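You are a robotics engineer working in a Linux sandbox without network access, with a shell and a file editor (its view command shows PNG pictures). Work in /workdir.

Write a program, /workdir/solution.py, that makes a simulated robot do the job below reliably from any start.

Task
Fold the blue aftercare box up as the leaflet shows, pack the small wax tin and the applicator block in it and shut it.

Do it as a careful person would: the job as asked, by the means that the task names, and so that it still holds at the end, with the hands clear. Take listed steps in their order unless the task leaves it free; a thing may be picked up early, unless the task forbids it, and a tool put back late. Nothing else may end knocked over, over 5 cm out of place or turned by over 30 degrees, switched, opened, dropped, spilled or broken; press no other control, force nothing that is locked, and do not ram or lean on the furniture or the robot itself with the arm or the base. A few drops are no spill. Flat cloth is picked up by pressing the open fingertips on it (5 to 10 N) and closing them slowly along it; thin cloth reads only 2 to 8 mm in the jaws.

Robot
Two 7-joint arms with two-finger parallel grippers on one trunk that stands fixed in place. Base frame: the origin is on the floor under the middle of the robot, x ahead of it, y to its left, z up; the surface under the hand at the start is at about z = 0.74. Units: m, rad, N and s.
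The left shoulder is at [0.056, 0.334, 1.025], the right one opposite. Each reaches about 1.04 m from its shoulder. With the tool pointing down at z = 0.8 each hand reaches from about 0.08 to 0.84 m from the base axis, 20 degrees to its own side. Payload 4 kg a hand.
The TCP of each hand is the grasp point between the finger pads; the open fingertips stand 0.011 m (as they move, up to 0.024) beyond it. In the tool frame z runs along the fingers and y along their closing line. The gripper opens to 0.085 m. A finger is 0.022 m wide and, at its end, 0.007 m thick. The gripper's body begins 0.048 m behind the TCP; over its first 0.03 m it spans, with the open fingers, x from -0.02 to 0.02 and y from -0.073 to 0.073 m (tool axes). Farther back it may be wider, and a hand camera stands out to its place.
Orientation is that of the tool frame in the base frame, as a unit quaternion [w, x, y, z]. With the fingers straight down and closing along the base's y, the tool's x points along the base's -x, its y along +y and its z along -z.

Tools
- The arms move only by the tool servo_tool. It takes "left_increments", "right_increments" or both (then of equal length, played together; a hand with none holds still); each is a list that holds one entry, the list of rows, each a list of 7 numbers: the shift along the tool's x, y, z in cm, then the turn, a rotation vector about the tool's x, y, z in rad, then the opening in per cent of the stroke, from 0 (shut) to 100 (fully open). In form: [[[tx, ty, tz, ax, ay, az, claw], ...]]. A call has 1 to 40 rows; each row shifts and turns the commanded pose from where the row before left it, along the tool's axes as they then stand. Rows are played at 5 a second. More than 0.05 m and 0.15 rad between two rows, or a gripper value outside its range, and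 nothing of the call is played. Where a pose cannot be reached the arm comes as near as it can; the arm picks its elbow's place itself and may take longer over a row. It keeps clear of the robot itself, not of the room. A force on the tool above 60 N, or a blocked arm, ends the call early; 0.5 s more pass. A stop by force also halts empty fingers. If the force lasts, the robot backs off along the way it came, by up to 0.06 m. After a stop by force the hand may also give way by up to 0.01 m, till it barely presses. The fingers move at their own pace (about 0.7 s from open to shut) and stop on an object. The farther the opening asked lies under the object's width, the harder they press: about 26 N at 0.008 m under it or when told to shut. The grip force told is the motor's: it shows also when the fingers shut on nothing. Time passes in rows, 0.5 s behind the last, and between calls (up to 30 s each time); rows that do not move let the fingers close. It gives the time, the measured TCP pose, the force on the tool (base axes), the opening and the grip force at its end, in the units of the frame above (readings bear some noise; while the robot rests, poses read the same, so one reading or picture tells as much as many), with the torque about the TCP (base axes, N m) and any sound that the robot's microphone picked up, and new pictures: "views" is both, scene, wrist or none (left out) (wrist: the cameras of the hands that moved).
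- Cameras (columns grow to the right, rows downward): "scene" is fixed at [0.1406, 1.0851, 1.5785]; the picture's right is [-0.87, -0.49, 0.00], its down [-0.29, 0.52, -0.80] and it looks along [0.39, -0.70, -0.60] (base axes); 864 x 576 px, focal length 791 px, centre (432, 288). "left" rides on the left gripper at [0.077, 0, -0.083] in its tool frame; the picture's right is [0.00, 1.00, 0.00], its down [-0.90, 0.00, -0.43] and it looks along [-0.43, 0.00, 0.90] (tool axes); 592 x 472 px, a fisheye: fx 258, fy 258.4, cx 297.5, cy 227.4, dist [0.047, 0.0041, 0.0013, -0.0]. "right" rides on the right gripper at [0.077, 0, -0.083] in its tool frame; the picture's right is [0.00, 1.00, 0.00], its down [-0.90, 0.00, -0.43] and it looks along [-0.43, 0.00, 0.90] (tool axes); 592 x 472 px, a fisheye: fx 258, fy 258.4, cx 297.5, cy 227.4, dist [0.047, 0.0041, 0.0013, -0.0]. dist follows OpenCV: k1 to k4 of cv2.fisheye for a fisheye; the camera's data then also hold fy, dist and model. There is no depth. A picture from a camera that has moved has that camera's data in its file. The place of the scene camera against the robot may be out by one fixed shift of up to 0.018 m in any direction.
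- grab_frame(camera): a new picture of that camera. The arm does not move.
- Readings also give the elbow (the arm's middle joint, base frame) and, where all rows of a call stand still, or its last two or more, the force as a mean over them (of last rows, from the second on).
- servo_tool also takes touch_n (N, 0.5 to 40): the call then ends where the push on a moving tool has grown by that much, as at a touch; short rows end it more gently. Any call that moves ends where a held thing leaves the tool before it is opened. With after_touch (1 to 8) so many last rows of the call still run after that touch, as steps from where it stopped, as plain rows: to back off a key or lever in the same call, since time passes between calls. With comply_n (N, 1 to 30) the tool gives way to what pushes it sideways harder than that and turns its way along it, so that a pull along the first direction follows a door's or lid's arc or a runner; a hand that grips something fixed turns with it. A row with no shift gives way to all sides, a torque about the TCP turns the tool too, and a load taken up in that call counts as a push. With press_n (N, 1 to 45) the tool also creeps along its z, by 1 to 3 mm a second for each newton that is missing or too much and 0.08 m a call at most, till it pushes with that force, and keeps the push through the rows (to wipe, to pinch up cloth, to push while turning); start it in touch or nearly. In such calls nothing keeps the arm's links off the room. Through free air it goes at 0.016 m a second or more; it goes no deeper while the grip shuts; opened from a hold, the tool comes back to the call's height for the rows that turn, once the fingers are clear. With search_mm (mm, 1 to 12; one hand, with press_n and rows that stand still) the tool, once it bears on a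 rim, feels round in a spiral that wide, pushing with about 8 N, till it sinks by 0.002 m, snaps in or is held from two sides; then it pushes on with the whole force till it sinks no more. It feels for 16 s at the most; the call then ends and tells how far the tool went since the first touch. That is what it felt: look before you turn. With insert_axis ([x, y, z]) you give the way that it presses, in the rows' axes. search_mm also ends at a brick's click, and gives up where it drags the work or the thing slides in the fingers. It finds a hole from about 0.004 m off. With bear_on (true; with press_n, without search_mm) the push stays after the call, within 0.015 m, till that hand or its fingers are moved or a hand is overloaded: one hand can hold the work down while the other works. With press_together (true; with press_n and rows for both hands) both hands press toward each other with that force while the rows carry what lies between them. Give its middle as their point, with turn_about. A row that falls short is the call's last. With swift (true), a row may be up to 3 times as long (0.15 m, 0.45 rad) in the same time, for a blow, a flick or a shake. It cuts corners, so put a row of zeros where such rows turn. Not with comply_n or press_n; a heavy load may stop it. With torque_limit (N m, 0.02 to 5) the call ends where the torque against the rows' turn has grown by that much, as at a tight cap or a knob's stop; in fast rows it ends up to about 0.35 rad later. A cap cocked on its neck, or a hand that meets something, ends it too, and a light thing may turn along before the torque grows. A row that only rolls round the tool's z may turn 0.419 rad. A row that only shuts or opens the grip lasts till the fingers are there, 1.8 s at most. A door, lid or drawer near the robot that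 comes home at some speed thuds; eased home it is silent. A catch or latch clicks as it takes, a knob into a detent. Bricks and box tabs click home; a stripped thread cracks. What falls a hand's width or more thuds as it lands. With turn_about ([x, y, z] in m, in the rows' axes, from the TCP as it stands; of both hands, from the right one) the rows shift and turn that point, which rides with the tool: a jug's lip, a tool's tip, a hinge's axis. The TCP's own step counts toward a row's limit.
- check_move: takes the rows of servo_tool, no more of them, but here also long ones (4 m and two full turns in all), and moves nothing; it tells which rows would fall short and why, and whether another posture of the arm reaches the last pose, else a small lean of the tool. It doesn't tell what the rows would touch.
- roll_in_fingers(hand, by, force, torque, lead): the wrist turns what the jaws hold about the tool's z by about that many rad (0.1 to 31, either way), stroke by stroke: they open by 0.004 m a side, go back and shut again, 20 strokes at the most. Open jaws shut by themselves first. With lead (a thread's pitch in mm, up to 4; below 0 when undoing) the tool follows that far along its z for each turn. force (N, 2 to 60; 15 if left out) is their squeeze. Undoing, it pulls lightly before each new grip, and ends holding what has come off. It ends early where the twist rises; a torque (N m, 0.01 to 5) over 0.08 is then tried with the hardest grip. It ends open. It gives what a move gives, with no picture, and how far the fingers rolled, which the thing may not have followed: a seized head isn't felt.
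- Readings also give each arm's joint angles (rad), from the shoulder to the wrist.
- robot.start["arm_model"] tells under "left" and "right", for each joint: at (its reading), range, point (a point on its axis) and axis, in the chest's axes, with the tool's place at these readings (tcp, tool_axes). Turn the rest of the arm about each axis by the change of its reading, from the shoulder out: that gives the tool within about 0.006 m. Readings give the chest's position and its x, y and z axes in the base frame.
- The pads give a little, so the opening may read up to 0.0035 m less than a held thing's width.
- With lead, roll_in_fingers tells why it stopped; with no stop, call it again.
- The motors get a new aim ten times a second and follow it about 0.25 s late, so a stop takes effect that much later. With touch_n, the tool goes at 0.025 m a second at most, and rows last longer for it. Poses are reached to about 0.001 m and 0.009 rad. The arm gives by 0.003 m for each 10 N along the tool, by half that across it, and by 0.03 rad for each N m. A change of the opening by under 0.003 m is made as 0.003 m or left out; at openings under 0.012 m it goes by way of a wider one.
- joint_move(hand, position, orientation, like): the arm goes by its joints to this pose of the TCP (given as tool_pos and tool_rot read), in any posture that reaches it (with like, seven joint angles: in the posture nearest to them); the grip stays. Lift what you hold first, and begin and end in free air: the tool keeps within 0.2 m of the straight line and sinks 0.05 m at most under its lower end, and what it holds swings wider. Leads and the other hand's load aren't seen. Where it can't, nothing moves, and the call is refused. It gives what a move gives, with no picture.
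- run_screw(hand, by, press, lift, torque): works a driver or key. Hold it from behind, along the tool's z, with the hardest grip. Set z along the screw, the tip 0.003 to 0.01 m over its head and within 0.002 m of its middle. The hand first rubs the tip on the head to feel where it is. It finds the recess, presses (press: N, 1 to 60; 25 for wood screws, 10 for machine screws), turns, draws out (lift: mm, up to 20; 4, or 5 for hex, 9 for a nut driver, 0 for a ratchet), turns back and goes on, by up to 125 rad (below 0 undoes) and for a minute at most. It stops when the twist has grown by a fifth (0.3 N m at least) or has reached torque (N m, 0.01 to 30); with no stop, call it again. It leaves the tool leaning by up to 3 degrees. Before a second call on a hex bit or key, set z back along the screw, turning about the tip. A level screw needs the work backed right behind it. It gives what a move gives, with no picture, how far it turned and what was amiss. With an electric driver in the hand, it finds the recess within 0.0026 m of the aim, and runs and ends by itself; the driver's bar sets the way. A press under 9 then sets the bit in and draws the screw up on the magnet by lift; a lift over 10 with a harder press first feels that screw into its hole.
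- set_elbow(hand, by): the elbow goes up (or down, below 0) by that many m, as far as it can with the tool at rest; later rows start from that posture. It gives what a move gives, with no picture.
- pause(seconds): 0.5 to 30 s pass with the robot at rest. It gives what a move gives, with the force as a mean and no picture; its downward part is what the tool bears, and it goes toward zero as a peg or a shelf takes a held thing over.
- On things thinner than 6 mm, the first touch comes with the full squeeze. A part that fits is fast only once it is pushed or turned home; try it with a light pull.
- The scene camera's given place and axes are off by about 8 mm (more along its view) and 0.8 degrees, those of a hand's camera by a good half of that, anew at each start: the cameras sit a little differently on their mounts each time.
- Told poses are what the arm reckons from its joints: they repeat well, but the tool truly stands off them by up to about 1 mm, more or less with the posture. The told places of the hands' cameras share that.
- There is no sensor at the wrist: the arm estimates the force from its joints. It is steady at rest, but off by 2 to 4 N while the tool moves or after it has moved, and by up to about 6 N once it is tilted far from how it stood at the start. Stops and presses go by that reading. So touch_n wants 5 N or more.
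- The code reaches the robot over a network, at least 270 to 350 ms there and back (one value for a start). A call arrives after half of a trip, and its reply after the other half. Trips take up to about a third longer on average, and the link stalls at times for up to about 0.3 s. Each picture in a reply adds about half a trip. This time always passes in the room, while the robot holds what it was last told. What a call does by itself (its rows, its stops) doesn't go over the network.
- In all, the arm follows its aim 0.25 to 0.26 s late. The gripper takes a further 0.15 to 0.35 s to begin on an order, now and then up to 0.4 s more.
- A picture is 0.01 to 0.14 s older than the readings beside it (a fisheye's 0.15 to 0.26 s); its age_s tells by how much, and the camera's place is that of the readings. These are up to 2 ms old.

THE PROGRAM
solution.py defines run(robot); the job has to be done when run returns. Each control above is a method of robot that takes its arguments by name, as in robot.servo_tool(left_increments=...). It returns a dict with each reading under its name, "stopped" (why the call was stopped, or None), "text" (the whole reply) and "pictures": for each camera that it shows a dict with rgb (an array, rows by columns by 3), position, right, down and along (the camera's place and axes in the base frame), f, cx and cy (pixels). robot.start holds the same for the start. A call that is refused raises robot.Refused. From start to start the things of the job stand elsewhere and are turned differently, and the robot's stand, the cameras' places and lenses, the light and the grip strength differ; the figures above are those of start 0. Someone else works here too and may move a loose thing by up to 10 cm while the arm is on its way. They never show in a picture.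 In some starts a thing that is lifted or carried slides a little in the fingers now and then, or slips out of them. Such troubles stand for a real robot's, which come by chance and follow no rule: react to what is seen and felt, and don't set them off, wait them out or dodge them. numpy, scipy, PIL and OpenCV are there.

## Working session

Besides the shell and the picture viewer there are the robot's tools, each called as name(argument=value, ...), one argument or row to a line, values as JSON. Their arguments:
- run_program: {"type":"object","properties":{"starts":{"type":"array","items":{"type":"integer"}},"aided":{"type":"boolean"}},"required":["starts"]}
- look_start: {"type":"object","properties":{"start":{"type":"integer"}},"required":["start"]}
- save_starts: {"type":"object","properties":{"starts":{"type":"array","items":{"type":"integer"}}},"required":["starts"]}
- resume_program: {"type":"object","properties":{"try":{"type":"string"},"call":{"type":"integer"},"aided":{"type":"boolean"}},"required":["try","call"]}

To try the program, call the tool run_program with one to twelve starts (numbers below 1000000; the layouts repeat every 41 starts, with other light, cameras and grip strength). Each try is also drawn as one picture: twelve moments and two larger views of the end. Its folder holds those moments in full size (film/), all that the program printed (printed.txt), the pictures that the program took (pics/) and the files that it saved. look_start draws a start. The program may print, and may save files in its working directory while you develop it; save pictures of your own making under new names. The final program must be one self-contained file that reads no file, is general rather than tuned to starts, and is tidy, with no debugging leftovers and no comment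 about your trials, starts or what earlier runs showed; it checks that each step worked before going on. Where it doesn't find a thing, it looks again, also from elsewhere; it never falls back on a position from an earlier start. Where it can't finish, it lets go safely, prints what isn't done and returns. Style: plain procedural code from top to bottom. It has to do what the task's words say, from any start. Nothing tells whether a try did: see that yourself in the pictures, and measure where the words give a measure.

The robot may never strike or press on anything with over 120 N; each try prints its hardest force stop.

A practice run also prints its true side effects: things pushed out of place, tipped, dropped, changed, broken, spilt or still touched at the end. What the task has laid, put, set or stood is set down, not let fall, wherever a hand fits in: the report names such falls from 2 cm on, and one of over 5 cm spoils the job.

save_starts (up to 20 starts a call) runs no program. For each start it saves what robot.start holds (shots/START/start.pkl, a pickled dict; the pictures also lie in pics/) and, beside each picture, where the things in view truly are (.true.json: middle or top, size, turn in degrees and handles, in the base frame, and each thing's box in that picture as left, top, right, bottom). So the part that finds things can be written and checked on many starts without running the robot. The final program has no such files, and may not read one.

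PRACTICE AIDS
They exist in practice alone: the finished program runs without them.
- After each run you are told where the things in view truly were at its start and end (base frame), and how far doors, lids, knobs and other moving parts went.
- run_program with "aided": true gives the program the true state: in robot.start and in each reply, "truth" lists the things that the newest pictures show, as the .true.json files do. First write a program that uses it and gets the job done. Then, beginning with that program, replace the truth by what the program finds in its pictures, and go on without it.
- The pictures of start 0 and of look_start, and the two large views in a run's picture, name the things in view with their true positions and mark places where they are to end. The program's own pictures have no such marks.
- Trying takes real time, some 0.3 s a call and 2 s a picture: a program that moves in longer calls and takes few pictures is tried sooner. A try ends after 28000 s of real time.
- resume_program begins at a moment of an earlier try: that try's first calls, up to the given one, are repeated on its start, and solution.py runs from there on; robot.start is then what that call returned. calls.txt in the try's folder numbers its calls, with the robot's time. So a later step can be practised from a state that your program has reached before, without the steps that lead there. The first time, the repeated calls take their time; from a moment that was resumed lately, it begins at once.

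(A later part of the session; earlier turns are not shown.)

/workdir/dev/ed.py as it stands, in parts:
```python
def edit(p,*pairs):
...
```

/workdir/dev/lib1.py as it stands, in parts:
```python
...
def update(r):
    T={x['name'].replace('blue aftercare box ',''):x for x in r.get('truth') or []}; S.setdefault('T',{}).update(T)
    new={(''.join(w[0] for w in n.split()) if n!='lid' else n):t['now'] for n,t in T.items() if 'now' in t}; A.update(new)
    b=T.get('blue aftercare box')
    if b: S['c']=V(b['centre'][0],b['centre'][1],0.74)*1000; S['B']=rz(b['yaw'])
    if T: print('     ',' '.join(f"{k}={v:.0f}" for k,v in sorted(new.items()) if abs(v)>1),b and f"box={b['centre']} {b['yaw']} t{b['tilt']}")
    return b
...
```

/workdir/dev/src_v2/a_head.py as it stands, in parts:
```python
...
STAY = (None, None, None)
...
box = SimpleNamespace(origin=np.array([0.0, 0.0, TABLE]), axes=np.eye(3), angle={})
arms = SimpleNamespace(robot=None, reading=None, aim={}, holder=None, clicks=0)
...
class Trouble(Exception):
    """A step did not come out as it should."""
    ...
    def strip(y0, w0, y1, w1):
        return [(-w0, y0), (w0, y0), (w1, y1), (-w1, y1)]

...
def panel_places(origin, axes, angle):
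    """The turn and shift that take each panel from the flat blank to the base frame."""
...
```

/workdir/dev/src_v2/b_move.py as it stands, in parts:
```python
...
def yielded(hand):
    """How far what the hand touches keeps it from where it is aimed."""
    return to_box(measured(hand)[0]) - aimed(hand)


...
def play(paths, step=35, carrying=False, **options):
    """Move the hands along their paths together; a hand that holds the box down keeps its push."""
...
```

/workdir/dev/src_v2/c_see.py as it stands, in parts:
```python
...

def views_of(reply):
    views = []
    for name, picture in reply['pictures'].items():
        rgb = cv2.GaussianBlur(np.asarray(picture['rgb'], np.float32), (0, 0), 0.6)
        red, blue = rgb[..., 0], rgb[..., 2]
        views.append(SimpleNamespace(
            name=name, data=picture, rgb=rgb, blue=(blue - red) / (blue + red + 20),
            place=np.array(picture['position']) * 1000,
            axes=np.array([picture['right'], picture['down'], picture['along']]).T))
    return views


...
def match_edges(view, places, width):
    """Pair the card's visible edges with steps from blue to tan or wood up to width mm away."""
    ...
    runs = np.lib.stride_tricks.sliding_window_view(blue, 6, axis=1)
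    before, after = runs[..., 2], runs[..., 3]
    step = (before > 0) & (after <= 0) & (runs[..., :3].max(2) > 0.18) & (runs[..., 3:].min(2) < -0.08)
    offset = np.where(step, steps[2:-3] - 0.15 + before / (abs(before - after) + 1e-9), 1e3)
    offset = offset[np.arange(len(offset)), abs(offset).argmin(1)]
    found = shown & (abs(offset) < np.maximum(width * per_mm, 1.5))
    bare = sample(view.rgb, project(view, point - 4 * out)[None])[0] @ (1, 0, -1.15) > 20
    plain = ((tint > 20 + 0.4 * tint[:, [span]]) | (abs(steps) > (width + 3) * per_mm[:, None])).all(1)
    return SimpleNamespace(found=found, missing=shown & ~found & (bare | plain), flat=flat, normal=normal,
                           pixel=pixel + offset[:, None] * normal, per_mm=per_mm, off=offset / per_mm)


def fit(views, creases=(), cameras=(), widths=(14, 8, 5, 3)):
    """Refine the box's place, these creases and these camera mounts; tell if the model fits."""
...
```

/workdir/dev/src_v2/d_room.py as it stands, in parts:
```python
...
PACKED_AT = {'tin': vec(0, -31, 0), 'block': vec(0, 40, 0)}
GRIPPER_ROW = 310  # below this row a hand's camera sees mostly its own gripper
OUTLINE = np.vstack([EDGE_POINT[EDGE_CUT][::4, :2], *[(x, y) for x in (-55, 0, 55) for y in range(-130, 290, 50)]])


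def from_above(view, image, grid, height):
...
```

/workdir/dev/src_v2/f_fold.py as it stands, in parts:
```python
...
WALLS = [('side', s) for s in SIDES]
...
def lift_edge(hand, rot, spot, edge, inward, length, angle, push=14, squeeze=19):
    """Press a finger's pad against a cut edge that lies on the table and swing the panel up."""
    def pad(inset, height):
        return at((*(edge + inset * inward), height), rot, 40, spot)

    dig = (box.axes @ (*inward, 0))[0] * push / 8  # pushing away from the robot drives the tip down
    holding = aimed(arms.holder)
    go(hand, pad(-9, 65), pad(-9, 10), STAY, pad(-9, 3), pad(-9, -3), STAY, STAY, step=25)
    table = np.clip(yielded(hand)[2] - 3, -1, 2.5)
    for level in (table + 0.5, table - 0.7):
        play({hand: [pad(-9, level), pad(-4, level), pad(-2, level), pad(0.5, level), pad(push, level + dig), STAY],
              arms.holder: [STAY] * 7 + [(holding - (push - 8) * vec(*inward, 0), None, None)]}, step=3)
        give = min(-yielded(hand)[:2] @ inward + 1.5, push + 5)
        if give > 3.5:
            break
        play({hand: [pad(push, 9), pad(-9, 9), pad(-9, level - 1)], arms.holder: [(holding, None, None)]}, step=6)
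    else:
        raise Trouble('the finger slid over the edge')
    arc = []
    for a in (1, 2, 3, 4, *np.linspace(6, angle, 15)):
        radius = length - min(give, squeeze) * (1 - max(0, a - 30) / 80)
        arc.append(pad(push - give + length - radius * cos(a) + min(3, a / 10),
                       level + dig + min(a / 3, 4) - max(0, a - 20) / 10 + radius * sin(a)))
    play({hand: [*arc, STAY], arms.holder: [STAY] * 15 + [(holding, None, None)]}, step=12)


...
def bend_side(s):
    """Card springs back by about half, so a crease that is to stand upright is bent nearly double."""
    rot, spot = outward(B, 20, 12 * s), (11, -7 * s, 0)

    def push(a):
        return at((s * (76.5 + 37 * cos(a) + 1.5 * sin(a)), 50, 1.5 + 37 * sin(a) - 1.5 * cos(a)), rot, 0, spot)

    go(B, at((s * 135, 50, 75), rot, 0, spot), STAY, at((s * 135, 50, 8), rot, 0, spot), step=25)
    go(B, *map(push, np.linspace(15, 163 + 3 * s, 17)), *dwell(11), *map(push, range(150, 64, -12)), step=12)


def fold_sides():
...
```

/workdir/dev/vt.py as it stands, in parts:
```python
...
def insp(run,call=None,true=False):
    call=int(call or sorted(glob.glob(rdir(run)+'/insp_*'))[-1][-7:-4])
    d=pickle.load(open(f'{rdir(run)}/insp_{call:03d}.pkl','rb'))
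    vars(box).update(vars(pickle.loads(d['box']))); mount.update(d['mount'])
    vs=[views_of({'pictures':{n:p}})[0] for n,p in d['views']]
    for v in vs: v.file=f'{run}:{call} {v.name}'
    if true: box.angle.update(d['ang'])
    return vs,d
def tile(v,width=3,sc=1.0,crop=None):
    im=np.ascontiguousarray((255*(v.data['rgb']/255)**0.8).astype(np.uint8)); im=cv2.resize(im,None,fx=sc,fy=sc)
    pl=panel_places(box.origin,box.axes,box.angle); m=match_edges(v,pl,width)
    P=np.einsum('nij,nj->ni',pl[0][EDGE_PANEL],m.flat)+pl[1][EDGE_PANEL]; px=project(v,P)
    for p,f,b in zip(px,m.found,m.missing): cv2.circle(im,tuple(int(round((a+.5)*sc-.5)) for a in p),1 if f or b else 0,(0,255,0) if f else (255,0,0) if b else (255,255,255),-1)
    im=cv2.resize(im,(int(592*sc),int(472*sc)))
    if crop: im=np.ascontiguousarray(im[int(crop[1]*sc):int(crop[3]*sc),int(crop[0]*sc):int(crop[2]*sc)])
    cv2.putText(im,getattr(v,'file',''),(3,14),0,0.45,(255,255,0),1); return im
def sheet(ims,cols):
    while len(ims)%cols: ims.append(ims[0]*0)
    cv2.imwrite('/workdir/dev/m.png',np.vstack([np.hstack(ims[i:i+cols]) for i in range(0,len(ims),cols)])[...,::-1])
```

View /workdir/dev/m.png

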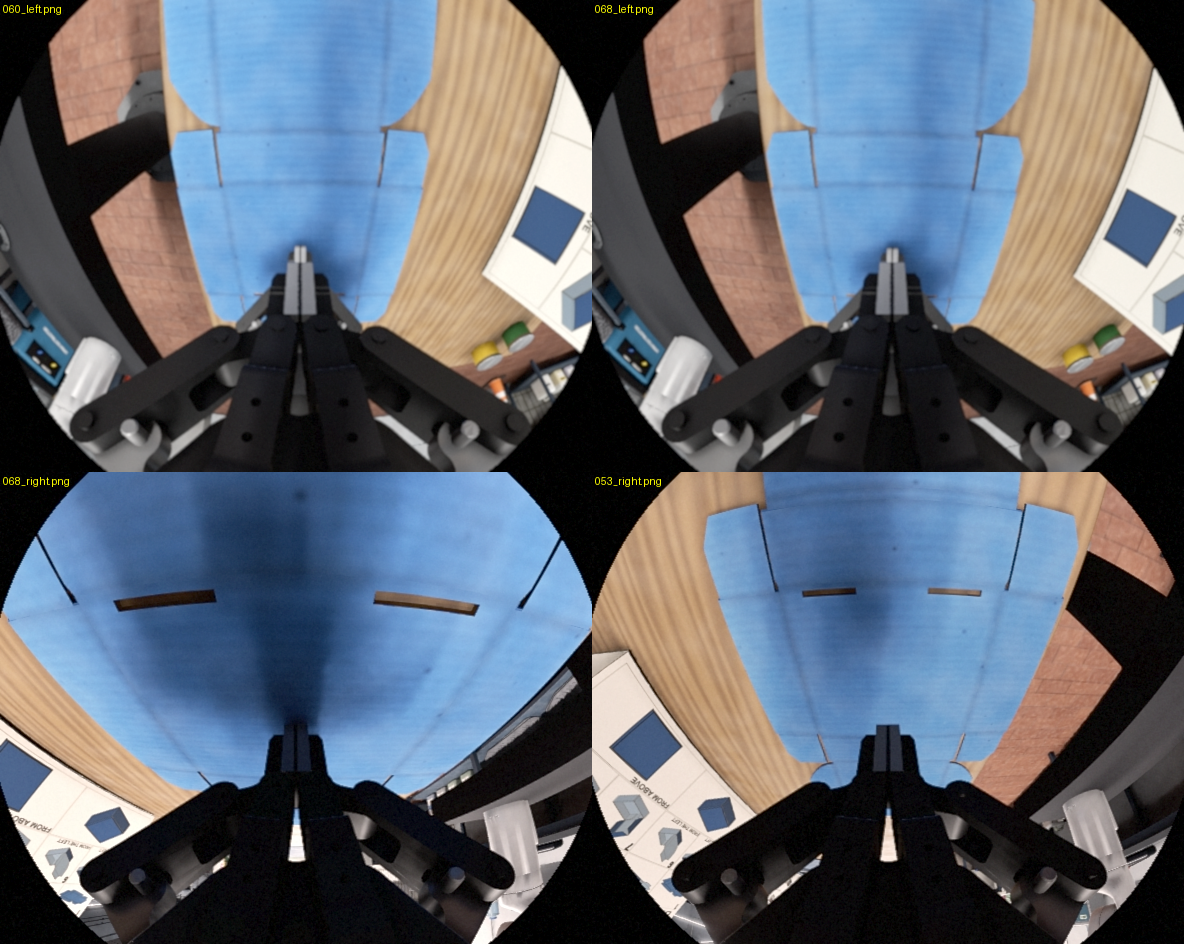

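```bash
cd /workdir; for r in runs/094_* runs/095_* runs/089_*; do echo -n "$r: "; grep -h "lift_edge<" $r/dev.log | head -12 | awk '{print}' | python3 -c "
import sys,re
L=[l for l in sys.stdin]
out=[]
for l in L:
    e=re.search(r' e\[([^\]]*)\]',l).group(1).split()
    p=re.search(r' [BF]\[([^\]]*)\]',l).group(1).split()
    if float(p[2])<40: out.append('/'.join(e))
print('  '.join(out))"; done
```

```text
runs/094_start1: 1/-0.6/1.8  -11.2/-0.3/-2  -42/0.1/-43.8  1.4/-0.8/5.6  9.6/-0.2/4.6  -0.2/-1.9/4.1  0.6/-10.2/0.4  -0.3/2.3/4.5  0.7/6.6/0.9
runs/094_start10: 0.1/0.1/1.4  -11.4/0.3/-2.4  -42.2/0.5/-43.7  2.2/-0.5/4.7  11.4/-0/4.8  -0.1/-1.6/4.1  0/-11.6/0.1  0.2/0.7/4.5  0.5/7.4/0.3
runs/094_start12: -0.7/-0.3/1.3  -11.7/-0.5/-2.3  -42.3/-0.5/-43.5  1.9/-0/5  10.5/0.2/5.1  0.3/-1.3/4.9  1/-11.2/-0.5  -0.8/2.5/5.1  -0.1/7.5/0.4
runs/094_start2: 0.1/0.6/5  -11.1/1.4/-2.4  0.9/-0/4.6  10.8/0.6/5.9  0.4/0.1/5.4  0.7/-10.9/-0.3  -0/1.7/4.3  0.1/6.9/0.5
runs/094_start3: 0.6/0/1.2  -13.5/0.1/-3.1  1.7/0.2/5.1  9.4/1.8/4.9  -0.5/-0/5.7  1.3/-11.8/-0.7  -0.5/2.5/5  -0.2/7.9/0.4
runs/094_start4: -0.4/0.4/1.4  -10.8/-0/-1.7  1.2/-0.3/4.7  9.6/0.6/5.4  -0.8/-0.7/5.3  0.6/-10.8/-0.7  -0.6/2.3/4.5  -0.2/6.7/0.7
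runs/094_start6: 0.8/0.4/4.8  -11.4/-0.1/-2.1  0.9/0.7/4.4  9.8/-0.2/5.4  1.1/0.1/4.4  9.3/0.9/4.1  -0.2/-1/4.4  0.5/-9.4/-0
runs/094_start7: -0.3/0.6/1  -12.1/-0.7/-2.4  1.8/0.2/4.3  11.3/1/3.3  0.5/-2.2/4.6  0.8/-11.5/0.2  -0/0.5/4.7  0.1/7.6/-0.4
runs/094_start8: 0.2/-0.1/0.7  -11.7/-0/-2.7  1.8/-0.2/3.7  9.8/2.2/3.5  -0.4/-0.1/5.5  0.1/-11.6/-0.7  0.7/1.8/4.3  0.5/7.5/0.1
runs/094_start9: -1.9/-0.6/4.9  -11.4/-0.1/-1.5  2.8/0.2/5  10/0.7/4.4  -0.1/-0.6/5.3  0.5/-11.8/-1  -0.3/3.4/4.5  -0.3/8.3/1
runs/095_start138: -0.3/0.2/1  -15.7/-0.7/-2.5  1.2/0.3/0.5  -17.7/0.6/-4  0.5/0/0.7  -18.9/0.1/-4  0.2/-0.3/0.8  -18/-0.7/-3.1  -34.3/-0.3/-37.5
runs/095_start180: 1/-0/1.1  -10.9/0.1/-2.7  -42.5/0/-43.9  1.2/-0.2/4.7  7.9/1/3.5  -0.7/0.7/6  -0.3/-10.3/-0.6  -0.5/2.6/4.2  -0.3/6.7/0.8
runs/095_start224: 0.1/-0.2/5  -11.5/0.1/-2.2  2/-0.5/4.7  11.2/0.7/3.9  -0/-0.9/4.8  0.3/-11.1/-0.4  0/2/4.6  0.2/7.3/0.5
runs/095_start266: 1.4/0.4/0.9  -13.1/-0.3/-3  2.3/0/4.3  10.4/0.3/3.5  -0.5/-1.6/5  0.1/-11.7/-0.3  -0.3/2.5/4.1  0.4/7.1/0.5
runs/095_start308: 0.1/0.5/1.8  -11.6/0.3/-1.4  2.5/-0.2/5  11.3/0.7/3.7  -0.2/-2.2/4.4  0.4/-10.6/0.8  -0.1/1.9/5.2  -0.2/6.6/0.6
runs/095_start350: -0.1/0.4/1.1  -16.2/0.8/-3.1  -2.1/-0.6/2.9  -10.3/-0.3/-0.4  1/-0.3/4.8  8.4/1.4/5.5  -0.1/-1/5.2  -0.1/-11.5/-1.3
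runs/095_start392: -0.4/-0.3/4.6  -10.5/0.1/-2.1  0.9/0.3/5  10.6/0.6/6.1
runs/095_start434: 0.1/-0.2/1  -11.7/0/-2.4  1.7/0.4/4.3  9.4/0.8/4.7  0.2/-0.2/5.5  1/-11.6/-0.6  0.1/1.4/4.2  0.6/7.5/0.5
runs/095_start476: -1.2/-0.1/4.4  -11.4/-0.3/-1.7  1.4/0.8/5.1  10.9/0.2/5.9  1.5/0.3/4.9  10.7/0.9/6.1  0.3/-0.3/5.5  0.7/-12.1/-0.9
runs/095_start96: -0.5/0.5/4.5  -10.6/0.2/-2.1  1.8/-0.5/4.6  10.6/0.7/4.3  -0.2/0.7/6  0.2/-12/-0.5  -0.3/1.9/4.8  -0.3/6.4/1
runs/089_start10: -0.8/0.3/1.4  -11.5/0.4/-1.7  1.9/1/4.7  12.5/1.2/5  0/-2.3/4.1  0.3/-12/-0  0/1.1/4.8  0.2/6/0.3
runs/089_start11: 1.1/-0.7/1.1  -9.8/-0.8/-2.6  -42.4/-1.1/-44.8  1/-0.4/4.5  8.5/1.8/5.2  0.1/0.8/1  1.2/-11.2/-1.1  1.3/-46.5/-41.5  0.5/2.6/4.6
runs/089_start30: -0.4/0.4/1.2  -11.6/0.5/-1.7  1.8/-0.5/4.7  11/0.5/4.5  0.3/-3/4  0.5/-11.4/1  -1.1/1.1/4.7  -0.4/5.9/-0.1
runs/089_start36: 0.6/-0.6/1.4  -9.3/-1.2/-2.1  -42.3/-1.5/-43.6  1.6/0.9/4.9  9.4/2.1/4.2  -0.9/0.3/5.4  0.1/-11.6/-1.1  -0.6/3/4.5  -0.3/7.2/0.6
runs/089_start5: 0.9/0.2/1.2  -13.1/0.4/-2.7  1.2/-0/4.1  8.6/1.4/3.3  0.1/-0.2/5  0.6/-11/-0.7  -0.2/2.1/4.2  0/7/0.6
runs/089_start8: -0.3/0.7/0.7  -11.3/0.3/-2.1  1.4/0.5/3.7  9.2/2.6/3.7  -0.4/-0.1/5.2  0.5/-11.9/-0.3  -0.2/-0/0.6  0/4.9/0.3
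```

```bash
cd /workdir; dev/l 95.392 "== fold_sides" 60 200 | cut -c1-170; cat dev/t5.py dev/t6.py; ls runs/095_start392/*.pkl
```

```text
/workdir/runs/095_start392
== fold_sides at call 17 [536.2 101.7] 0.2 [0.6 1.8 11.2 -0. -0.4 0.2] [-3.2 2.3 2.5 -0.2 0. 0.6]
 J [0.5 0.8 -0. 1.4 -0.4 0.8 -1.9] [0.1 0.5 0.1 1.6 -0.3 1. -1.5]
18 57s view_from<overlook B[0.4 94.1 163.8] e[0.4 0.7 0] f[2 1 1] o0.0/19 
 T box[0.8 -1.7 2.] 0.8d t0
 SEE box[1.6 -2.7 2.] 0.8d t0 s- -1/0 s+ -1/0
19 60s hold_floor<fold_sides F[0.7 -5.3 33.7] e[0.7 1.3 0.4] f[-3 3 0] o0.0/19 
20 63s bear<hold_floor F[0 -6.2 28.1] e[4.9 4.8 18.8] f[-6 1 26] o0.0/14 
21 64s bear<hold_floor F[-0.3 -6.4 28] e[7.2 7.1 23.2] f[-3 4 30] o0.0/14 
22 66s view_from<overlook B[0 93.4 164.3] e[0 0.1 0.5] f[2 -1 1] o0.0/20 hold[-0.3 -6.4][-3 4 30] 
 T box[1.6 -2.7 1.] 0.8d t0
 SEE box[0.2 -1.6 1.] 0.8d t0 s- 0/0 s+ -1/0
23 71s lift_side<fold_sides B[-118.4 41.3 115.1] e[0.1 -0.5 -0.5] f[1 -1 0] o40.0/0 hold[-1.7 -5.4][-3 4 30] 
24 74s lift_edge<lift_side B[-120.3 11.4 27.2] e[-0.4 -0.3 4.6] f[-1 1 14] o41.7/3 hold[-1.7 -5.4][-3 4 30] 
25 77s lift_edge<lift_side B[-107.5 11.8 27.3] e[-10.5 0.1 -2.1] f[-16 1 5] o44.0/8 hold[-2.1 -5.3][5 5 28] 
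26 82s lift_edge<lift_side B[-65.1 11.9 71.3] e[-0.5 0.1 -1.5] f[-2 0 2] o40.9/2 hold[-1.6 -5.4][-2 5 29] 
27 85s lift_side<fold_sides B[-119 12 76.3] e[1.5 0.2 -1.3] f[1 -2 0] o40.0/0 hold[-1.6 -5.5][-3 5 30] 
28 87s view_from<overlook B[0.8 93.3 162.7] e[0.8 0 -1.1] f[0 -1 1] o0.0/19 hold[-1.6 -5.5][-3 5 30] 
 T s-=41.3 box[0.2 -1.6 1.] -0.2d t0
 SEE box[-0.3 -1. 1.] -0.1d t0 s- 40/41 s+ -1/0
29 92s bend_side<fold_sides B[-146.4 46.7 32.1] e[0.4 -0.5 -0.3] f[1 0 2] o0.0/19 hold[-2.1 -4.9][-3 4 31] 
30 101s bend_side<fold_sides B[-54.9 46.8 45.2] e[-0.9 -0.4 5.2] f[-6 0 12] o0.0/20 hold[-1.8 -5.1][-3 5 30] 
31 110s bend_side<fold_sides B[-96.8 47.2 61.8] e[0.6 0 0] f[2 0 1] o0.0/20 hold[-1.6 -5.3][-3 4 31] 
32 111s bend_side<fold_sides B[-104.2 46.6 59] e[0.5 -0.6 -0.1] f[1 0 0] o0.0/19 hold[-1.6 -5.3][-3 4 30] 
33 114s view_from<overlook B[0.4 93.5 164.4] e[0.4 0.1 0.6] f[1 0 1] o0.0/20 hold[-1.6 -5.3][-3 4 31] 
 T s-=88.8 e--=-19.8 e-+=-19.8 box[-0.3 -1. 1.] -0.1d t0
 SEE box[0.6 -1. 1.] 0.2d t0 s- 90/89 s+ -0/0
34 119s lift_side<fold_sides B[118.3 41.6 116.1] e[-0.1 -0.1 0.5] f[2 -1 1] o40.0/0 hold[-0.8 -5.3][-3 4 31] 
35 121s lift_edge<lift_side B[120.8 12 27.6] e[0.9 0.3 5] f[0 0 5] o40.3/1 hold[-0.8 -5.3][-3 4 31] 
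36 125s lift_edge<lift_side B[107.5 12.4 32.5] e[10.6 0.6 6.1] f[17 -2 -1] o43.7/8 hold[-0.6 -5.1][-10 1 33] 
37 130s lift_edge<lift_side B[69.1 12.3 77.4] e[4.5 0.5 7.7] f[6 -1 7] o41.2/3 hold[-1.2 -5.1][-2 2 30] 
38 133s lift_side<fold_sides B[119.8 11.2 77.4] e[-0.6 -0.5 -0.2] f[1 0 0] o40.0/0 hold[-1.3 -5.1][-2 2 30] 
39 136s view_from<overlook B[-0.8 93 163.3] e[-0.8 -0.3 -0.5] f[2 0 1] o0.0/19 hold[-1.3 -5.1][-2 2 30] 
 T s+=37.2 box[0.6 -1. 1.] 1.2d t0
 SEE box[0.8 -1.4 1.] 0.8d t0 s- 90/89 s+ 36/37
40 141s bend_side<fold_sides B[147.1 47 33.5] e[0.3 -0.2 1.1] f[0 -1 1] o0.0/19 hold[-1.1 -5.4][-2 2 30] 
41 150s bend_side<fold_sides B[56 47.3 46.2] e[3.2 0.1 9.9] f[4 2 13] o0.0/19 hold[-1.2 -5.5][-2 2 30] 
42 159s bend_side<fold_sides B[97.1 47.4 62.4] e[-0.4 0.2 0.6] f[1 -1 0] o0.0/19 hold[-1.2 -5.5][-3 2 31] 
43 160s bend_side<fold_sides B[104.5 47.8 59.5] e[-0.3 0.6 0.4] f[0 -2 0] o0.0/19 hold[-1.2 -5.5][-3 2 31] 
44 162s view_from<overlook B[-0.2 93.3 163.9] e[-0.2 0 0.1] f[1 1 0] o0.0/18 hold[-1.2 -5.5][-3 2 30] 
 T s+=87.1 e+-=-13.1 e++=-13.2 box[0.8 -1.4 1.] 0.8d t0
 SEE box[0.8 -1.4 1.] 0.8d t0 s- 90/89 s+ 36/87
== TROUBLE the box does not look as it should
45 172s let_go<release B[-0.1 92.7 174.5] e[0.1 -0.6 0.6] f[1 1 0] o0.0/19 hold[-1.2 -5.5][-2 2 30] 
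46 175s back_off<clear_hands B[-0.9 101.5 233.4] e[-0.7 -0.4 0.1] f[0 0 -1] o0.0/19 hold[-1.2 -5.5][-2 2 30] 
47 176s rise<clear_hands B[-0.2 100.9 259.6] e[0 -0.9 -0.4] f[1 1 1] o0.0/19 hold[-1.2 -5.5][-2 2 30] 
48 178s let_go<release F[-0.4 -5.2 38.7] e[0.8 0.4 0.5] f[-2 1 0] o0.0/19 
49 179s back_off<clear_hands F[-0.8 -34.3 91.7] e[0.4 -0.5 0.5] f[-3 3 2] o0.0/18 
50 182s rise<clear_hands F[-1.5 -33.8 260.3] e[-0.3 -0.1 0.3] f[-2 2 0] o0.0/19 
== fold_sides at call 50 [536.2 101.4] 0.2 [0.6 1.8 11.2 -0. -0.4 0.2] [-3.2 2.3 2.5 -0.2 0. 0.6]
 J [0.4 0.6 -0.1 1.3 -0.4 1. -1.9] [0.3 0.5 0.3 1.4 -0.3 1.3 -1.6]
51 184s view_from<overlook B[0.8 93.7 163.7] e[0.8 0.4 -0.1] f[1 0 -1] o0.0/19 
 T box[-0.2 -2.4 2.] 0.8d t0
 SEE box[-0.2 -2.4 2.] 0.8d t0 s- 90/89 s+ 36/87
== TROUBLE the box does not look as it should
52 189s let_go<release B[0.7 93.7 174.4] e[-0.1 0 0.7] f[1 0 0] o0.0/20 
53 191s back_off<clear_hands B[0.6 102.1 233.7] e[-0.2 0.2 0.6] f[0 0 1] o0.0/20 
54 192s rise<clear_hands B[0.6 102.2 260.4] e[-0.2 0.3 0.4] f[0 0 0] o0.0/19 
55 194s let_go<release F[-1 -33.5 270.4] e[0.5 0.3 0.5] f[-1 2 1] o0.0/19 
56 196s back_off<clear_hands F[-0.6 -62.4 323.4] e[0.9 -0.3 0.5] f[-2 2 1] o0.0/19 
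57 197s rise<clear_hands F[-0.8 -61.9 322.9] e[0.7 0.2 0] f[-2 2 0] o0.0/19 
exec(open('/workdir/dev/vt.py').read())
def nm(k): return k if isinstance(k,str) else k[0][0]+''.join('-+'[x>0] for x in k[1:])
for a in sys.argv[1:]:
    r,_,c=a.partition(':')
    for f in sorted(glob.glob(rdir(r)+'/insp_*.pkl')):
        call=int(f[-7:-4])
        if c and call<int(c): continue
        vs,d=insp(r,call); cr=d['cr']
        t=time.time()
        try: inspect(vs,*cr); ok=''
        except Trouble: ok='BAD'
        pl=panel_places(box.origin,box.axes,box.angle); ms=[match_edges(v,pl,3) for v in vs]
        print(r,call,ok,f'{time.time()-t:.1f}s',[(int(m.found.sum()),int(m.missing.sum())) for m in ms],to_box(np.array(d['T']['blue aftercare box']['centre'])*1000)[:2],' '.join(f"{nm(k)} {box.angle[k]:.0f}/{d['ang'].get(k,-99):.0f}" for k in cr))
exec(open('/workdir/dev/vt.py').read())
ims=[]
for a in sys.argv[1:]:
    r,_,c=a.partition(':')
    vs,d=insp(r,c)
    try: inspect(vs,*d['cr'])
    except Trouble: print('BAD')
    ims+=[tile(v) for v in vs]
sheet(ims,min(3,len(ims)))
runs/095_start392/insp_004.pkl
runs/095_start392/insp_014.pkl
runs/095_start392/insp_018.pkl
runs/095_start392/insp_022.pkl
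runs/095_start392/insp_028.pkl
runs/095_start392/insp_033.pkl
runs/095_start392/insp_039.pkl
runs/095_start392/insp_044.pkl
runs/095_start392/insp_051.pkl
runs/095_start392/insp_058.pkl
runs/095_start392/insp_065.pkl
runs/095_start392/insp_072.pkl
runs/095_start392/state_000_set_out.pkl
runs/095_start392/state_017_fold_sides.pkl
runs/095_start392/state_050_fold_sides.pkl
runs/095_start392/state_057_fold_sides.pkl
runs/095_start392/state_064_fold_sides.pkl
runs/095_start392/state_071_fold_sides.pkl
```

```bash
cd /workdir; python3 dev/t5.py 95.392:39; cat dev/vt.py; cat > /tmp/a.py <<'E'
exec(open('/workdir/dev/vt.py').read())
ims=[]
for c in (44,51):
    vs,d=insp('95.392',c)
    box.angle.update({k:v for k,v in d['ang'].items() if k[0]=='side'})
    print(box.angle, d['ang'])
    print(fit(vs,WALLS))
    pl=panel_places(box.origin,box.axes,box.angle); ms=[match_edges(v,pl,3) for v in vs]
    print([(int(m.found.sum()),int(m.missing.sum())) for m in ms])
    ims+=[tile(v) for v in vs]
sheet(ims,3)
E
python3 /tmp/a.py
```

```text
95.392 39  2.1s [(10, 0), (112, 9)] [ 0.8 -1.4] s- 90/89 s+ 36/37
95.392 44 BAD 8.2s [(0, 28), (63, 54)] [ 0.8 -1.4] s- 90/89 s+ 36/87
95.392 51 BAD 3.7s [(72, 60)] [-0.2 -2.4] s- 90/89 s+ 36/87
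95.392 58 BAD 3.8s [(72, 60)] [-0.2 -2.4] s- 90/89 s+ 36/87
95.392 65 BAD 3.8s [(72, 63)] [-0.2 -2.4] s- 90/89 s+ 36/87
95.392 72 BAD 3.8s [(71, 60)] [-0.2 -2.4] s- 90/89 s+ 36/87
import sys,glob,json,time,pickle
import numpy as np,cv2
from PIL import Image
np.set_printoptions(precision=1,suppress=True,linewidth=200)
exec(''.join(open(f).read() for f in sorted(glob.glob('/workdir/src/[a-y]_*.py'))))
def ld(pat):
    out=[]
    r,p=pat.split(':')
    for f in sorted(glob.glob(f'{rdir(r)}/pics/{p}*.png')):
        d=json.load(open(f[:-3]+'json')); d['rgb']=np.array(Image.open(f).convert('RGB'))
        v=views_of({'pictures':{f[:-4].split('_')[-1]:d}})[0]; v.file=f.split('/')[-1]; out.append(v)
    return out
def draw(views,cols=3,width=3,sc=1.0):
    ims=[]
    for v in views:
        im=np.ascontiguousarray((255*(v.data['rgb']/255)**0.8).astype(np.uint8)); im=cv2.resize(im,None,fx=sc,fy=sc)
        pl=panel_places(box.origin,box.axes,box.angle); m=match_edges(v,pl,width)
        P=np.einsum('nij,nj->ni',pl[0][EDGE_PANEL],m.flat)+pl[1][EDGE_PANEL]; px=project(v,P)
        for p,f,b in zip(px,m.found,m.missing): cv2.circle(im,tuple(int(round((a+.5)*sc-.5)) for a in p),1 if f or b else 0,(0,255,0) if f else (255,0,0) if b else (255,255,255),-1)
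        cv2.putText(im,getattr(v,'file',''),(3,14),0,0.45,(255,255,0),1)
        ims.append(cv2.resize(im,(int(592*sc),int(472*sc))))
    while len(ims)%cols: ims.append(ims[0]*0)
    cv2.imwrite('/workdir/dev/m.png',np.vstack([np.hstack(ims[i:i+cols]) for i in range(0,len(ims),cols)])[...,::-1])
def rdir(run):
    r,_,s=str(run).partition('.'); return glob.glob(f"/workdir/runs/{int(r):03d}_start{s or '*'}")[0]
def insp(run,call=None,true=False):
    call=int(call or sorted(glob.glob(rdir(run)+'/insp_*'))[-1][-7:-4])
    d=pickle.load(open(f'{rdir(run)}/insp_{call:03d}.pkl','rb'))
    vars(box).update(vars(pickle.loads(d['box']))); mount.update(d['mount'])
    vs=[views_of({'pictures':{n:p}})[0] for n,p in d['views']]
    for v in vs: v.file=f'{run}:{call} {v.name}'
    if true: box.angle.update(d['ang'])
    return vs,d
def tile(v,width=3,sc=1.0,crop=None):
    im=np.ascontiguousarray((255*(v.data['rgb']/255)**0.8).astype(np.uint8)); im=cv2.resize(im,None,fx=sc,fy=sc)
    pl=panel_places(box.origin,box.axes,box.angle); m=match_edges(v,pl,width)
    P=np.einsum('nij,nj->ni',pl[0][EDGE_PANEL],m.flat)+pl[1][EDGE_PANEL]; px=project(v,P)
    for p,f,b in zip(px,m.found,m.missing): cv2.circle(im,tuple(int(round((a+.5)*sc-.5)) for a in p),1 if f or b else 0,(0,255,0) if f else (255,0,0) if b else (255,255,255),-1)
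    im=cv2.resize(im,(int(592*sc),int(472*sc)))
    if crop: im=np.ascontiguousarray(im[int(crop[1]*sc):int(crop[3]*sc),int(crop[0]*sc):int(crop[2]*sc)])
    cv2.putText(im,getattr(v,'file',''),(3,14),0,0.45,(255,255,0),1); return im
def sheet(ims,cols):
    while len(ims)%cols: ims.append(ims[0]*0)
    cv2.imwrite('/workdir/dev/m.png',np.vstack([np.hstack(ims[i:i+cols]) for i in range(0,len(ims),cols)])[...,::-1])
{('side', -1): 88.8, ('side', 1): 87.1} {'front': -0.0, 'top': 0.1, 'inner': 0.0, 'back': 0.0, 'lid': -0.0, ('side', -1): 88.8, ('ear', -1, -1): -19.8, ('ear', -1, 1): -19.8, ('side', 1): 87.1, ('wing', 1): 0.1, ('ear', 1, -1): -13.1, ('ear', 1, 1): -13.2}
False
[(6, 4), (93, 15)]
{('side', -1): 88.8, ('side', 1): 87.1} {'front': 0.0, 'back': 0.0, 'lid': -0.0, 'flap': 0.0, ('side', -1): 88.8, ('wing', -1): 0.1, ('ear', -1, -1): -19.8, ('ear', -1, 1): -19.8, ('side', 1): 87.1, ('wing', 1): 0.1, ('ear', 1, -1): -13.1, ('ear', 1, 1): -13.1}
False
[(98, 21)]
```

View /workdir/dev/m.png

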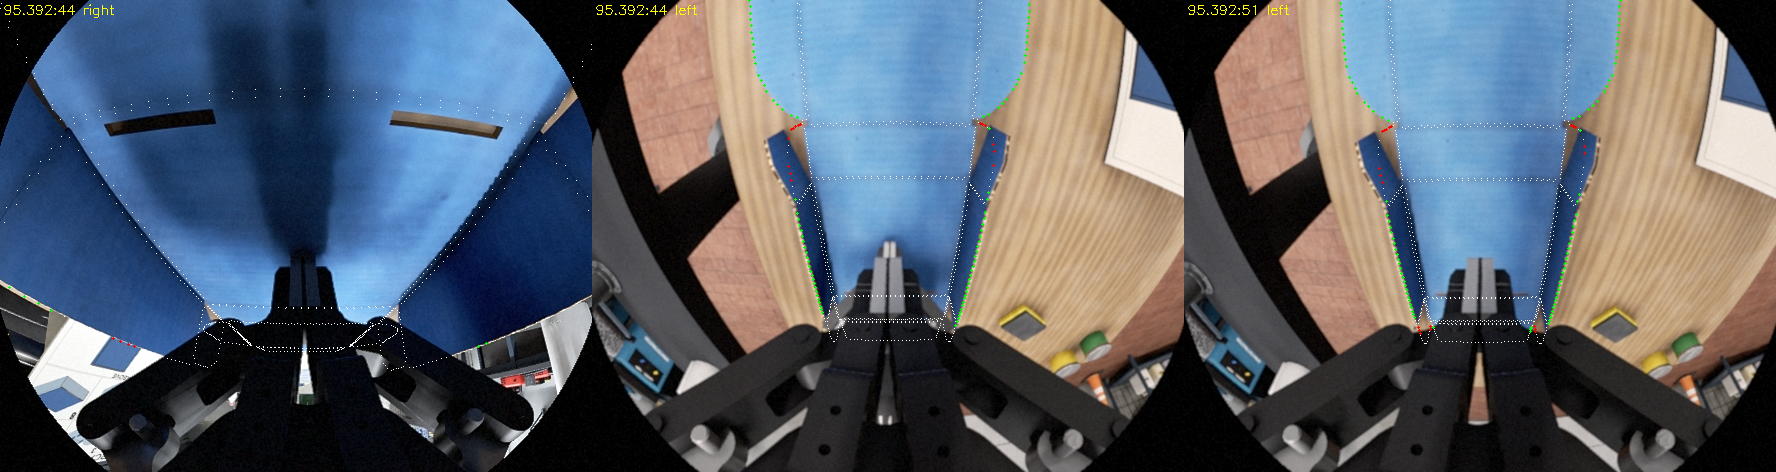

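```bash
cd /workdir; nproc; grep -h "T .*e[-+][-+]=-" runs/094_*/dev.log runs/095_*/dev.log | grep -o "e[-+][-+]=-[0-9.]*" | awk -F= '{print $1, int($2)}' | sort | awk '{a[$1]=a[$1]" "$2} END{for(k in a) print k, a[k]}'
ls -d runs/094_* runs/095_* | grep -v -e start138 | sed 's/runs\/0*//; s/_start/./' > /tmp/rl; time (cat /tmp/rl | OMP_NUM_THREADS=1 OPENBLAS_NUM_THREADS=1 xargs -P 8 -n 1 timeout 550 python3 dev/t5.py > /tmp/t5.out 2>&1); wc -l /tmp/t5.out
```

```text
2
e++  -11 -11 -12 -12 -12 -12 -12 -12 -12 -13 -13 -13 -13 -13 -13 -13 -13 -13 -13
e-+  -12 -13 -13 -13 -13 -13 -13 -13 -13 -14 -14 -14 -15 -16 -17 -18 -18 -19 -20
e+-  -11 -11 -12 -12 -12 -12 -12 -12 -12 -13 -13 -13 -13 -13 -13 -13 -13 -13 -13
e--  -12 -13 -13 -13 -13 -13 -13 -13 -13 -14 -14 -14 -15 -16 -17 -18 -18 -19 -20
Still running in the background as job /tmp/bash_jobs.1000/dd7f1956ef1e (pid 4808).
```

```bash
cd /workdir; kill -- -$(cat /tmp/bash_jobs.1000/dd7f1956ef1e/pid); sleep 1; wc -l /tmp/t5.out; cat > dev/ratio.py <<'E'
import re,sys
R=[]
for l in open(sys.argv[1]):
    m=re.search(r'\[(\(.*?\))\]',l)
    if not m: continue
    t=eval('['+m[1]+']'); f=sum(a for a,b in t); s=sum(b for a,b in t)
    R.append((s/max(f,1),f,l.strip()))
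R.sort(reverse=True)
print(len(R))
for r in R[:25]: print(f'{r[0]:.2f}',r[2][:150])
R.sort(key=lambda r:r[1])
for r in R[:6]: print(r[1],r[2][:150])
E
python3 dev/ratio.py /tmp/t5.out; sed -n 1,200p dev/build.py; ls src
```

```text
329 /tmp/t5.out
329
1.30 95.392 44 BAD 35.8s [(0, 28), (63, 54)] [ 0.8 -1.4] s- 90/89 s+ 36/87
0.88 95.392 65 BAD 17.2s [(72, 63)] [-0.2 -2.4] s- 90/89 s+ 36/87
0.85 95.392 72 BAD 16.9s [(71, 60)] [-0.2 -2.4] s- 90/89 s+ 36/87
0.83 95.392 58 BAD 16.1s [(72, 60)] [-0.2 -2.4] s- 90/89 s+ 36/87
0.83 95.392 51 BAD 16.5s [(72, 60)] [-0.2 -2.4] s- 90/89 s+ 36/87
0.82 94.8 4 BAD 6.7s [(10, 74), (81, 1)] [ 6.1 -1.1]
0.18 94.6 60  9.5s [(2, 3), (89, 13)] [ 1.1 -0.5] s- 91/88 s+ 87/87
0.15 94.12 161  0.9s [(92, 14)] [ 0.1 -0.7]
0.15 94.8 156  1.1s [(88, 13)] [ 0.  -0.4]
0.15 95.180 164  1.0s [(95, 14)] [-0.6 -0.1]
0.14 94.1 67  9.6s [(1, 0), (89, 13)] [-0.7  0.3] s- 88/87 s+ 88/87
0.14 94.6 166  0.9s [(92, 13)] [-0.1  0.7]
0.14 94.10 94  9.7s [(5, 1), (89, 12)] [ 0.3 -0.5] s- 88/87 s+ 88/87
0.13 94.4 167  0.9s [(89, 12)] [-0.9  0.6]
0.11 95.180 45  9.4s [(2, 1), (90, 9)] [-1.8 -0.2] s- 88/87 s+ 88/87
0.11 94.10 202  1.0s [(83, 9)] [0.3 3.4]
0.11 94.7 55  8.2s [(61, 6), (96, 11)] [0.1 0.1] s- 89/87 s+ -1/0
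0.11 94.7 66  10.0s [(18, 1), (75, 9)] [ 0.6 -0.4] s- 90/87 s+ 87/86
0.11 94.2 162  1.0s [(103, 11)] [ 2.3 -0.9]
0.11 94.8 44  9.6s [(5, 0), (89, 10)] [-0.1 -1.2] s- 88/87 s+ 87/87
0.10 94.1 180  1.1s [(97, 10)] [-0.5 -0.1]
0.10 94.3 151  0.9s [(89, 9)] [-0.7 -0.1]
0.10 95.392 33  9.3s [(45, 7), (118, 9)] [ 0.6 -1. ] s- 90/89 s+ -0/0
0.09 95.266 77  9.3s [(24, 0), (96, 11)] [ 0.1 -0.9] s- 89/88 s+ 88/87
0.09 94.6 32  8.5s [(87, 12), (135, 8)] [0.9 0.5] s- -1/0 s+ -0/0
63 95.392 44 BAD 35.8s [(0, 28), (63, 54)] [ 0.8 -1.4] s- 90/89 s+ 36/87
71 95.392 72 BAD 16.9s [(71, 60)] [-0.2 -2.4] s- 90/89 s+ 36/87
72 95.392 65 BAD 17.2s [(72, 63)] [-0.2 -2.4] s- 90/89 s+ 36/87
72 95.392 58 BAD 16.1s [(72, 60)] [-0.2 -2.4] s- 90/89 s+ 36/87
72 95.392 51 BAD 16.5s [(72, 60)] [-0.2 -2.4] s- 90/89 s+ 36/87
83 94.10 202  1.0s [(83, 9)] [0.3 3.4]
import sys,glob,base64,zlib
# build.py [final] | key=value: last=N tries=N pics=a,b state=RUN:CALL
src=''.join(open(f).read() for f in sorted(glob.glob('/workdir/src/[a-y]_*.py')))
if sys.argv[1:]!=['final']:
    o=dict(a.split('=') for a in sys.argv[1:]); st=''
    if 'state' in o:
        r,c=o['state'].split(':'); r,_,sn=r.partition('.'); f=sorted(glob.glob(f"/workdir/runs/{int(r):03d}_start{sn or '*'}/state_*{c}*.pkl"))[0]; print(f); st=base64.b64encode(zlib.compress(open(f,'rb').read())).decode()
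    src+=f"\n_LAST={o.get('last',99)}; _TRIES={o.get('tries',1)}; _PICS={o.get('pics','').split(',')}; _SPLIT={o.get('split','').split(',')}; _STATE={st!r}\n"+open('/workdir/dev/harness.py').read()
    if 'exp' in o: src+=open(f"/workdir/dev/{o['exp']}.py").read()
open('/workdir/solution.py','w').write(src); compile(src,'s','exec')
a_head.py
b_move.py
c_see.py
d_room.py
e_setout.py
f_fold.py
g_pack.py
```

```bash
cd /workdir; python3 dev/t6.py 94.12:161 94.8:156 95.180:164 94.6:166 94.10:202 94.1:180
```

```text
(no output)
```

View /workdir/dev/m.png

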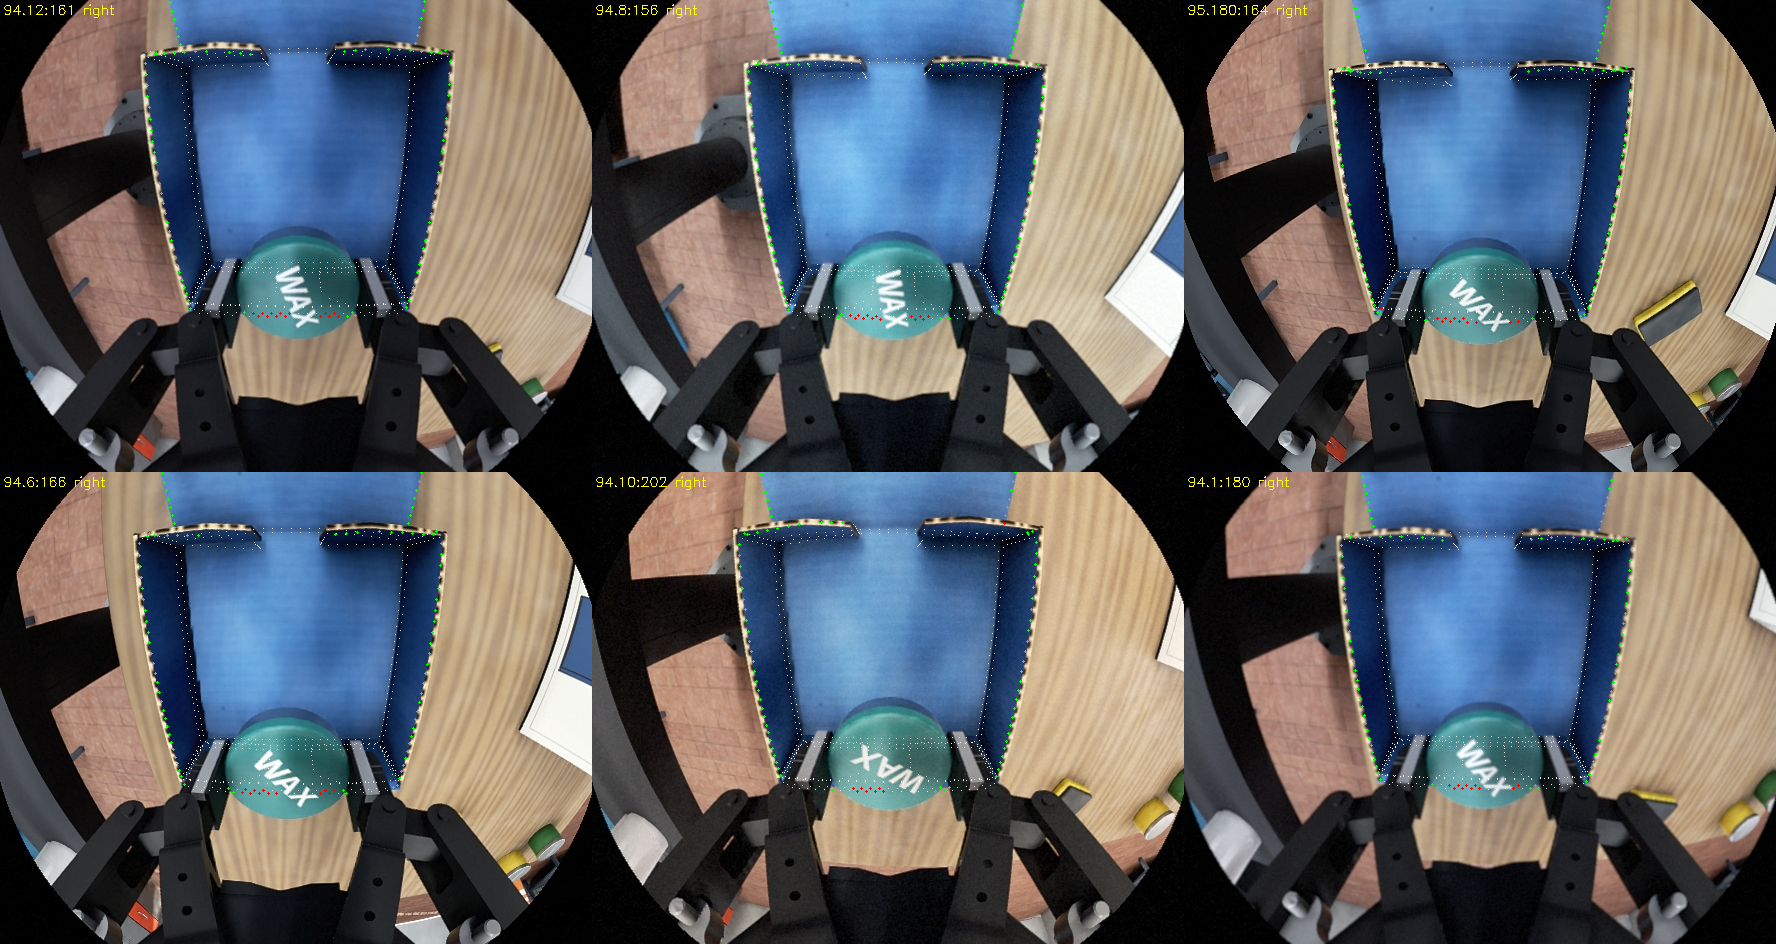

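```bash
cd /workdir; python3 - <<'E'
exec(open('dev/ed.py').read())
edit('d_room.py',("GRIPPER_ROW = 310  # below this row a hand's camera sees mostly its own gripper\n",""))
edit('c_see.py',("def views_of(reply):","GRIPPER_ROW = 310  # below this row a hand's camera sees mostly its own gripper\n\n\ndef views_of(reply):"),
("""    return SimpleNamespace(found=found, missing=shown & ~found & (bare | plain), flat=flat, normal=normal,
""","""    missing = shown & ~found & (bare | plain) & (pixel[:, 1] < GRIPPER_ROW - 10)
    return SimpleNamespace(found=found, missing=missing, flat=flat, normal=normal,
"""))
edit('f_fold.py',("""    table = np.clip(yielded(hand)[2] - 3, -1, 2.5)
    for level in (table + 0.5, table - 0.7):
""","""    level = np.clip(yielded(hand)[2] - 2.5, -0.5, 3)
    for _ in range(3):
"""),
("""        if give > 3.5:
            break
        play({hand: [pad(push, 9), pad(-9, 9), pad(-9, level - 1)], arms.holder: [(holding, None, None)]}, step=6)
    else:
        raise Trouble('the finger slid over the edge')
""","""        if level < 1 and give > push + 0.5:  # the table's own edge stops the finger short of the card
            back, level = [pad(-9, level)], 2.2
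        elif give < 3.5:
            back, level = [pad(push, 9), pad(-9, 9)], level - 1.2
        else:
            break
        play({hand: [*back, pad(-9, level), STAY], arms.holder: [(holding, None, None)]}, step=6)
    else:
        raise Trouble('the finger did not catch the edge')
"""),
("""*map(push, range(150, 64, -12)), step=12)
""","""*map(push, range(150, 64, -12)), step=12)
    box.angle.update({('side', s): 87, ('ear', s, -1): -14, ('ear', s, 1): -14})
"""))
E
grep -n "^def lift_edge" -A32 src/f_fold.py; cat dev/x45.py; python3 dev/build.py tries=2 last=1 state=95.138:038_fold
```

```text
41:def lift_edge(hand, rot, spot, edge, inward, length, angle, push=14, squeeze=19):
42-    """Press a finger's pad against a cut edge that lies on the table and swing the panel up."""
43-    def pad(inset, height):
44-        return at((*(edge + inset * inward), height), rot, 40, spot)
45-
46-    dig = (box.axes @ (*inward, 0))[0] * push / 8  # pushing away from the robot drives the tip down
47-    holding = aimed(arms.holder)
48-    go(hand, pad(-9, 65), pad(-9, 10), STAY, pad(-9, 3), pad(-9, -3), STAY, STAY, step=25)
49-    level = np.clip(yielded(hand)[2] - 2.5, -0.5, 3)
50-    for _ in range(3):
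51-        play({hand: [pad(-9, level), pad(-4, level), pad(-2, level), pad(0.5, level), pad(push, level + dig), STAY],
52-              arms.holder: [STAY] * 7 + [(holding - (push - 8) * vec(*inward, 0), None, None)]}, step=3)
53-        give = min(-yielded(hand)[:2] @ inward + 1.5, push + 5)
54-        if level < 1 and give > push + 0.5:  # the table's own edge stops the finger short of the card
55-            back, level = [pad(-9, level)], 2.2
56-        elif give < 3.5:
57-            back, level = [pad(push, 9), pad(-9, 9)], level - 1.2
58-        else:
59-            break
60-        play({hand: [*back, pad(-9, level), STAY], arms.holder: [(holding, None, None)]}, step=6)
61-    else:
62-        raise Trouble('the finger did not catch the edge')
63-    arc = []
64-    for a in (1, 2, 3, 4, *np.linspace(6, angle, 15)):
65-        radius = length - min(give, squeeze) * (1 - max(0, a - 30) / 80)
66-        arc.append(pad(push - give + length - radius * cos(a) + min(3, a / 10),
67-                       level + dig + min(a / 3, 4) - max(0, a - 20) / 10 + radius * sin(a)))
68-    play({hand: [*arc, STAY], arms.holder: [STAY] * 15 + [(holding, None, None)]}, step=12)
69-
70-
71-def lift_side(s):
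72-    rot, spot = outward(B, 18, 9 * s), (11, 20 * s, 0)
73-    go(B, at((s * 135, 45, 90), rot, 40, spot))

def experiment():
    room.workplace = vec(548,128), 0
    clear_hands()
    inspect(overlook(F))
    put_back()
    fold_wings()
/workdir/runs/095_start138/state_038_fold_sides.pkl
```

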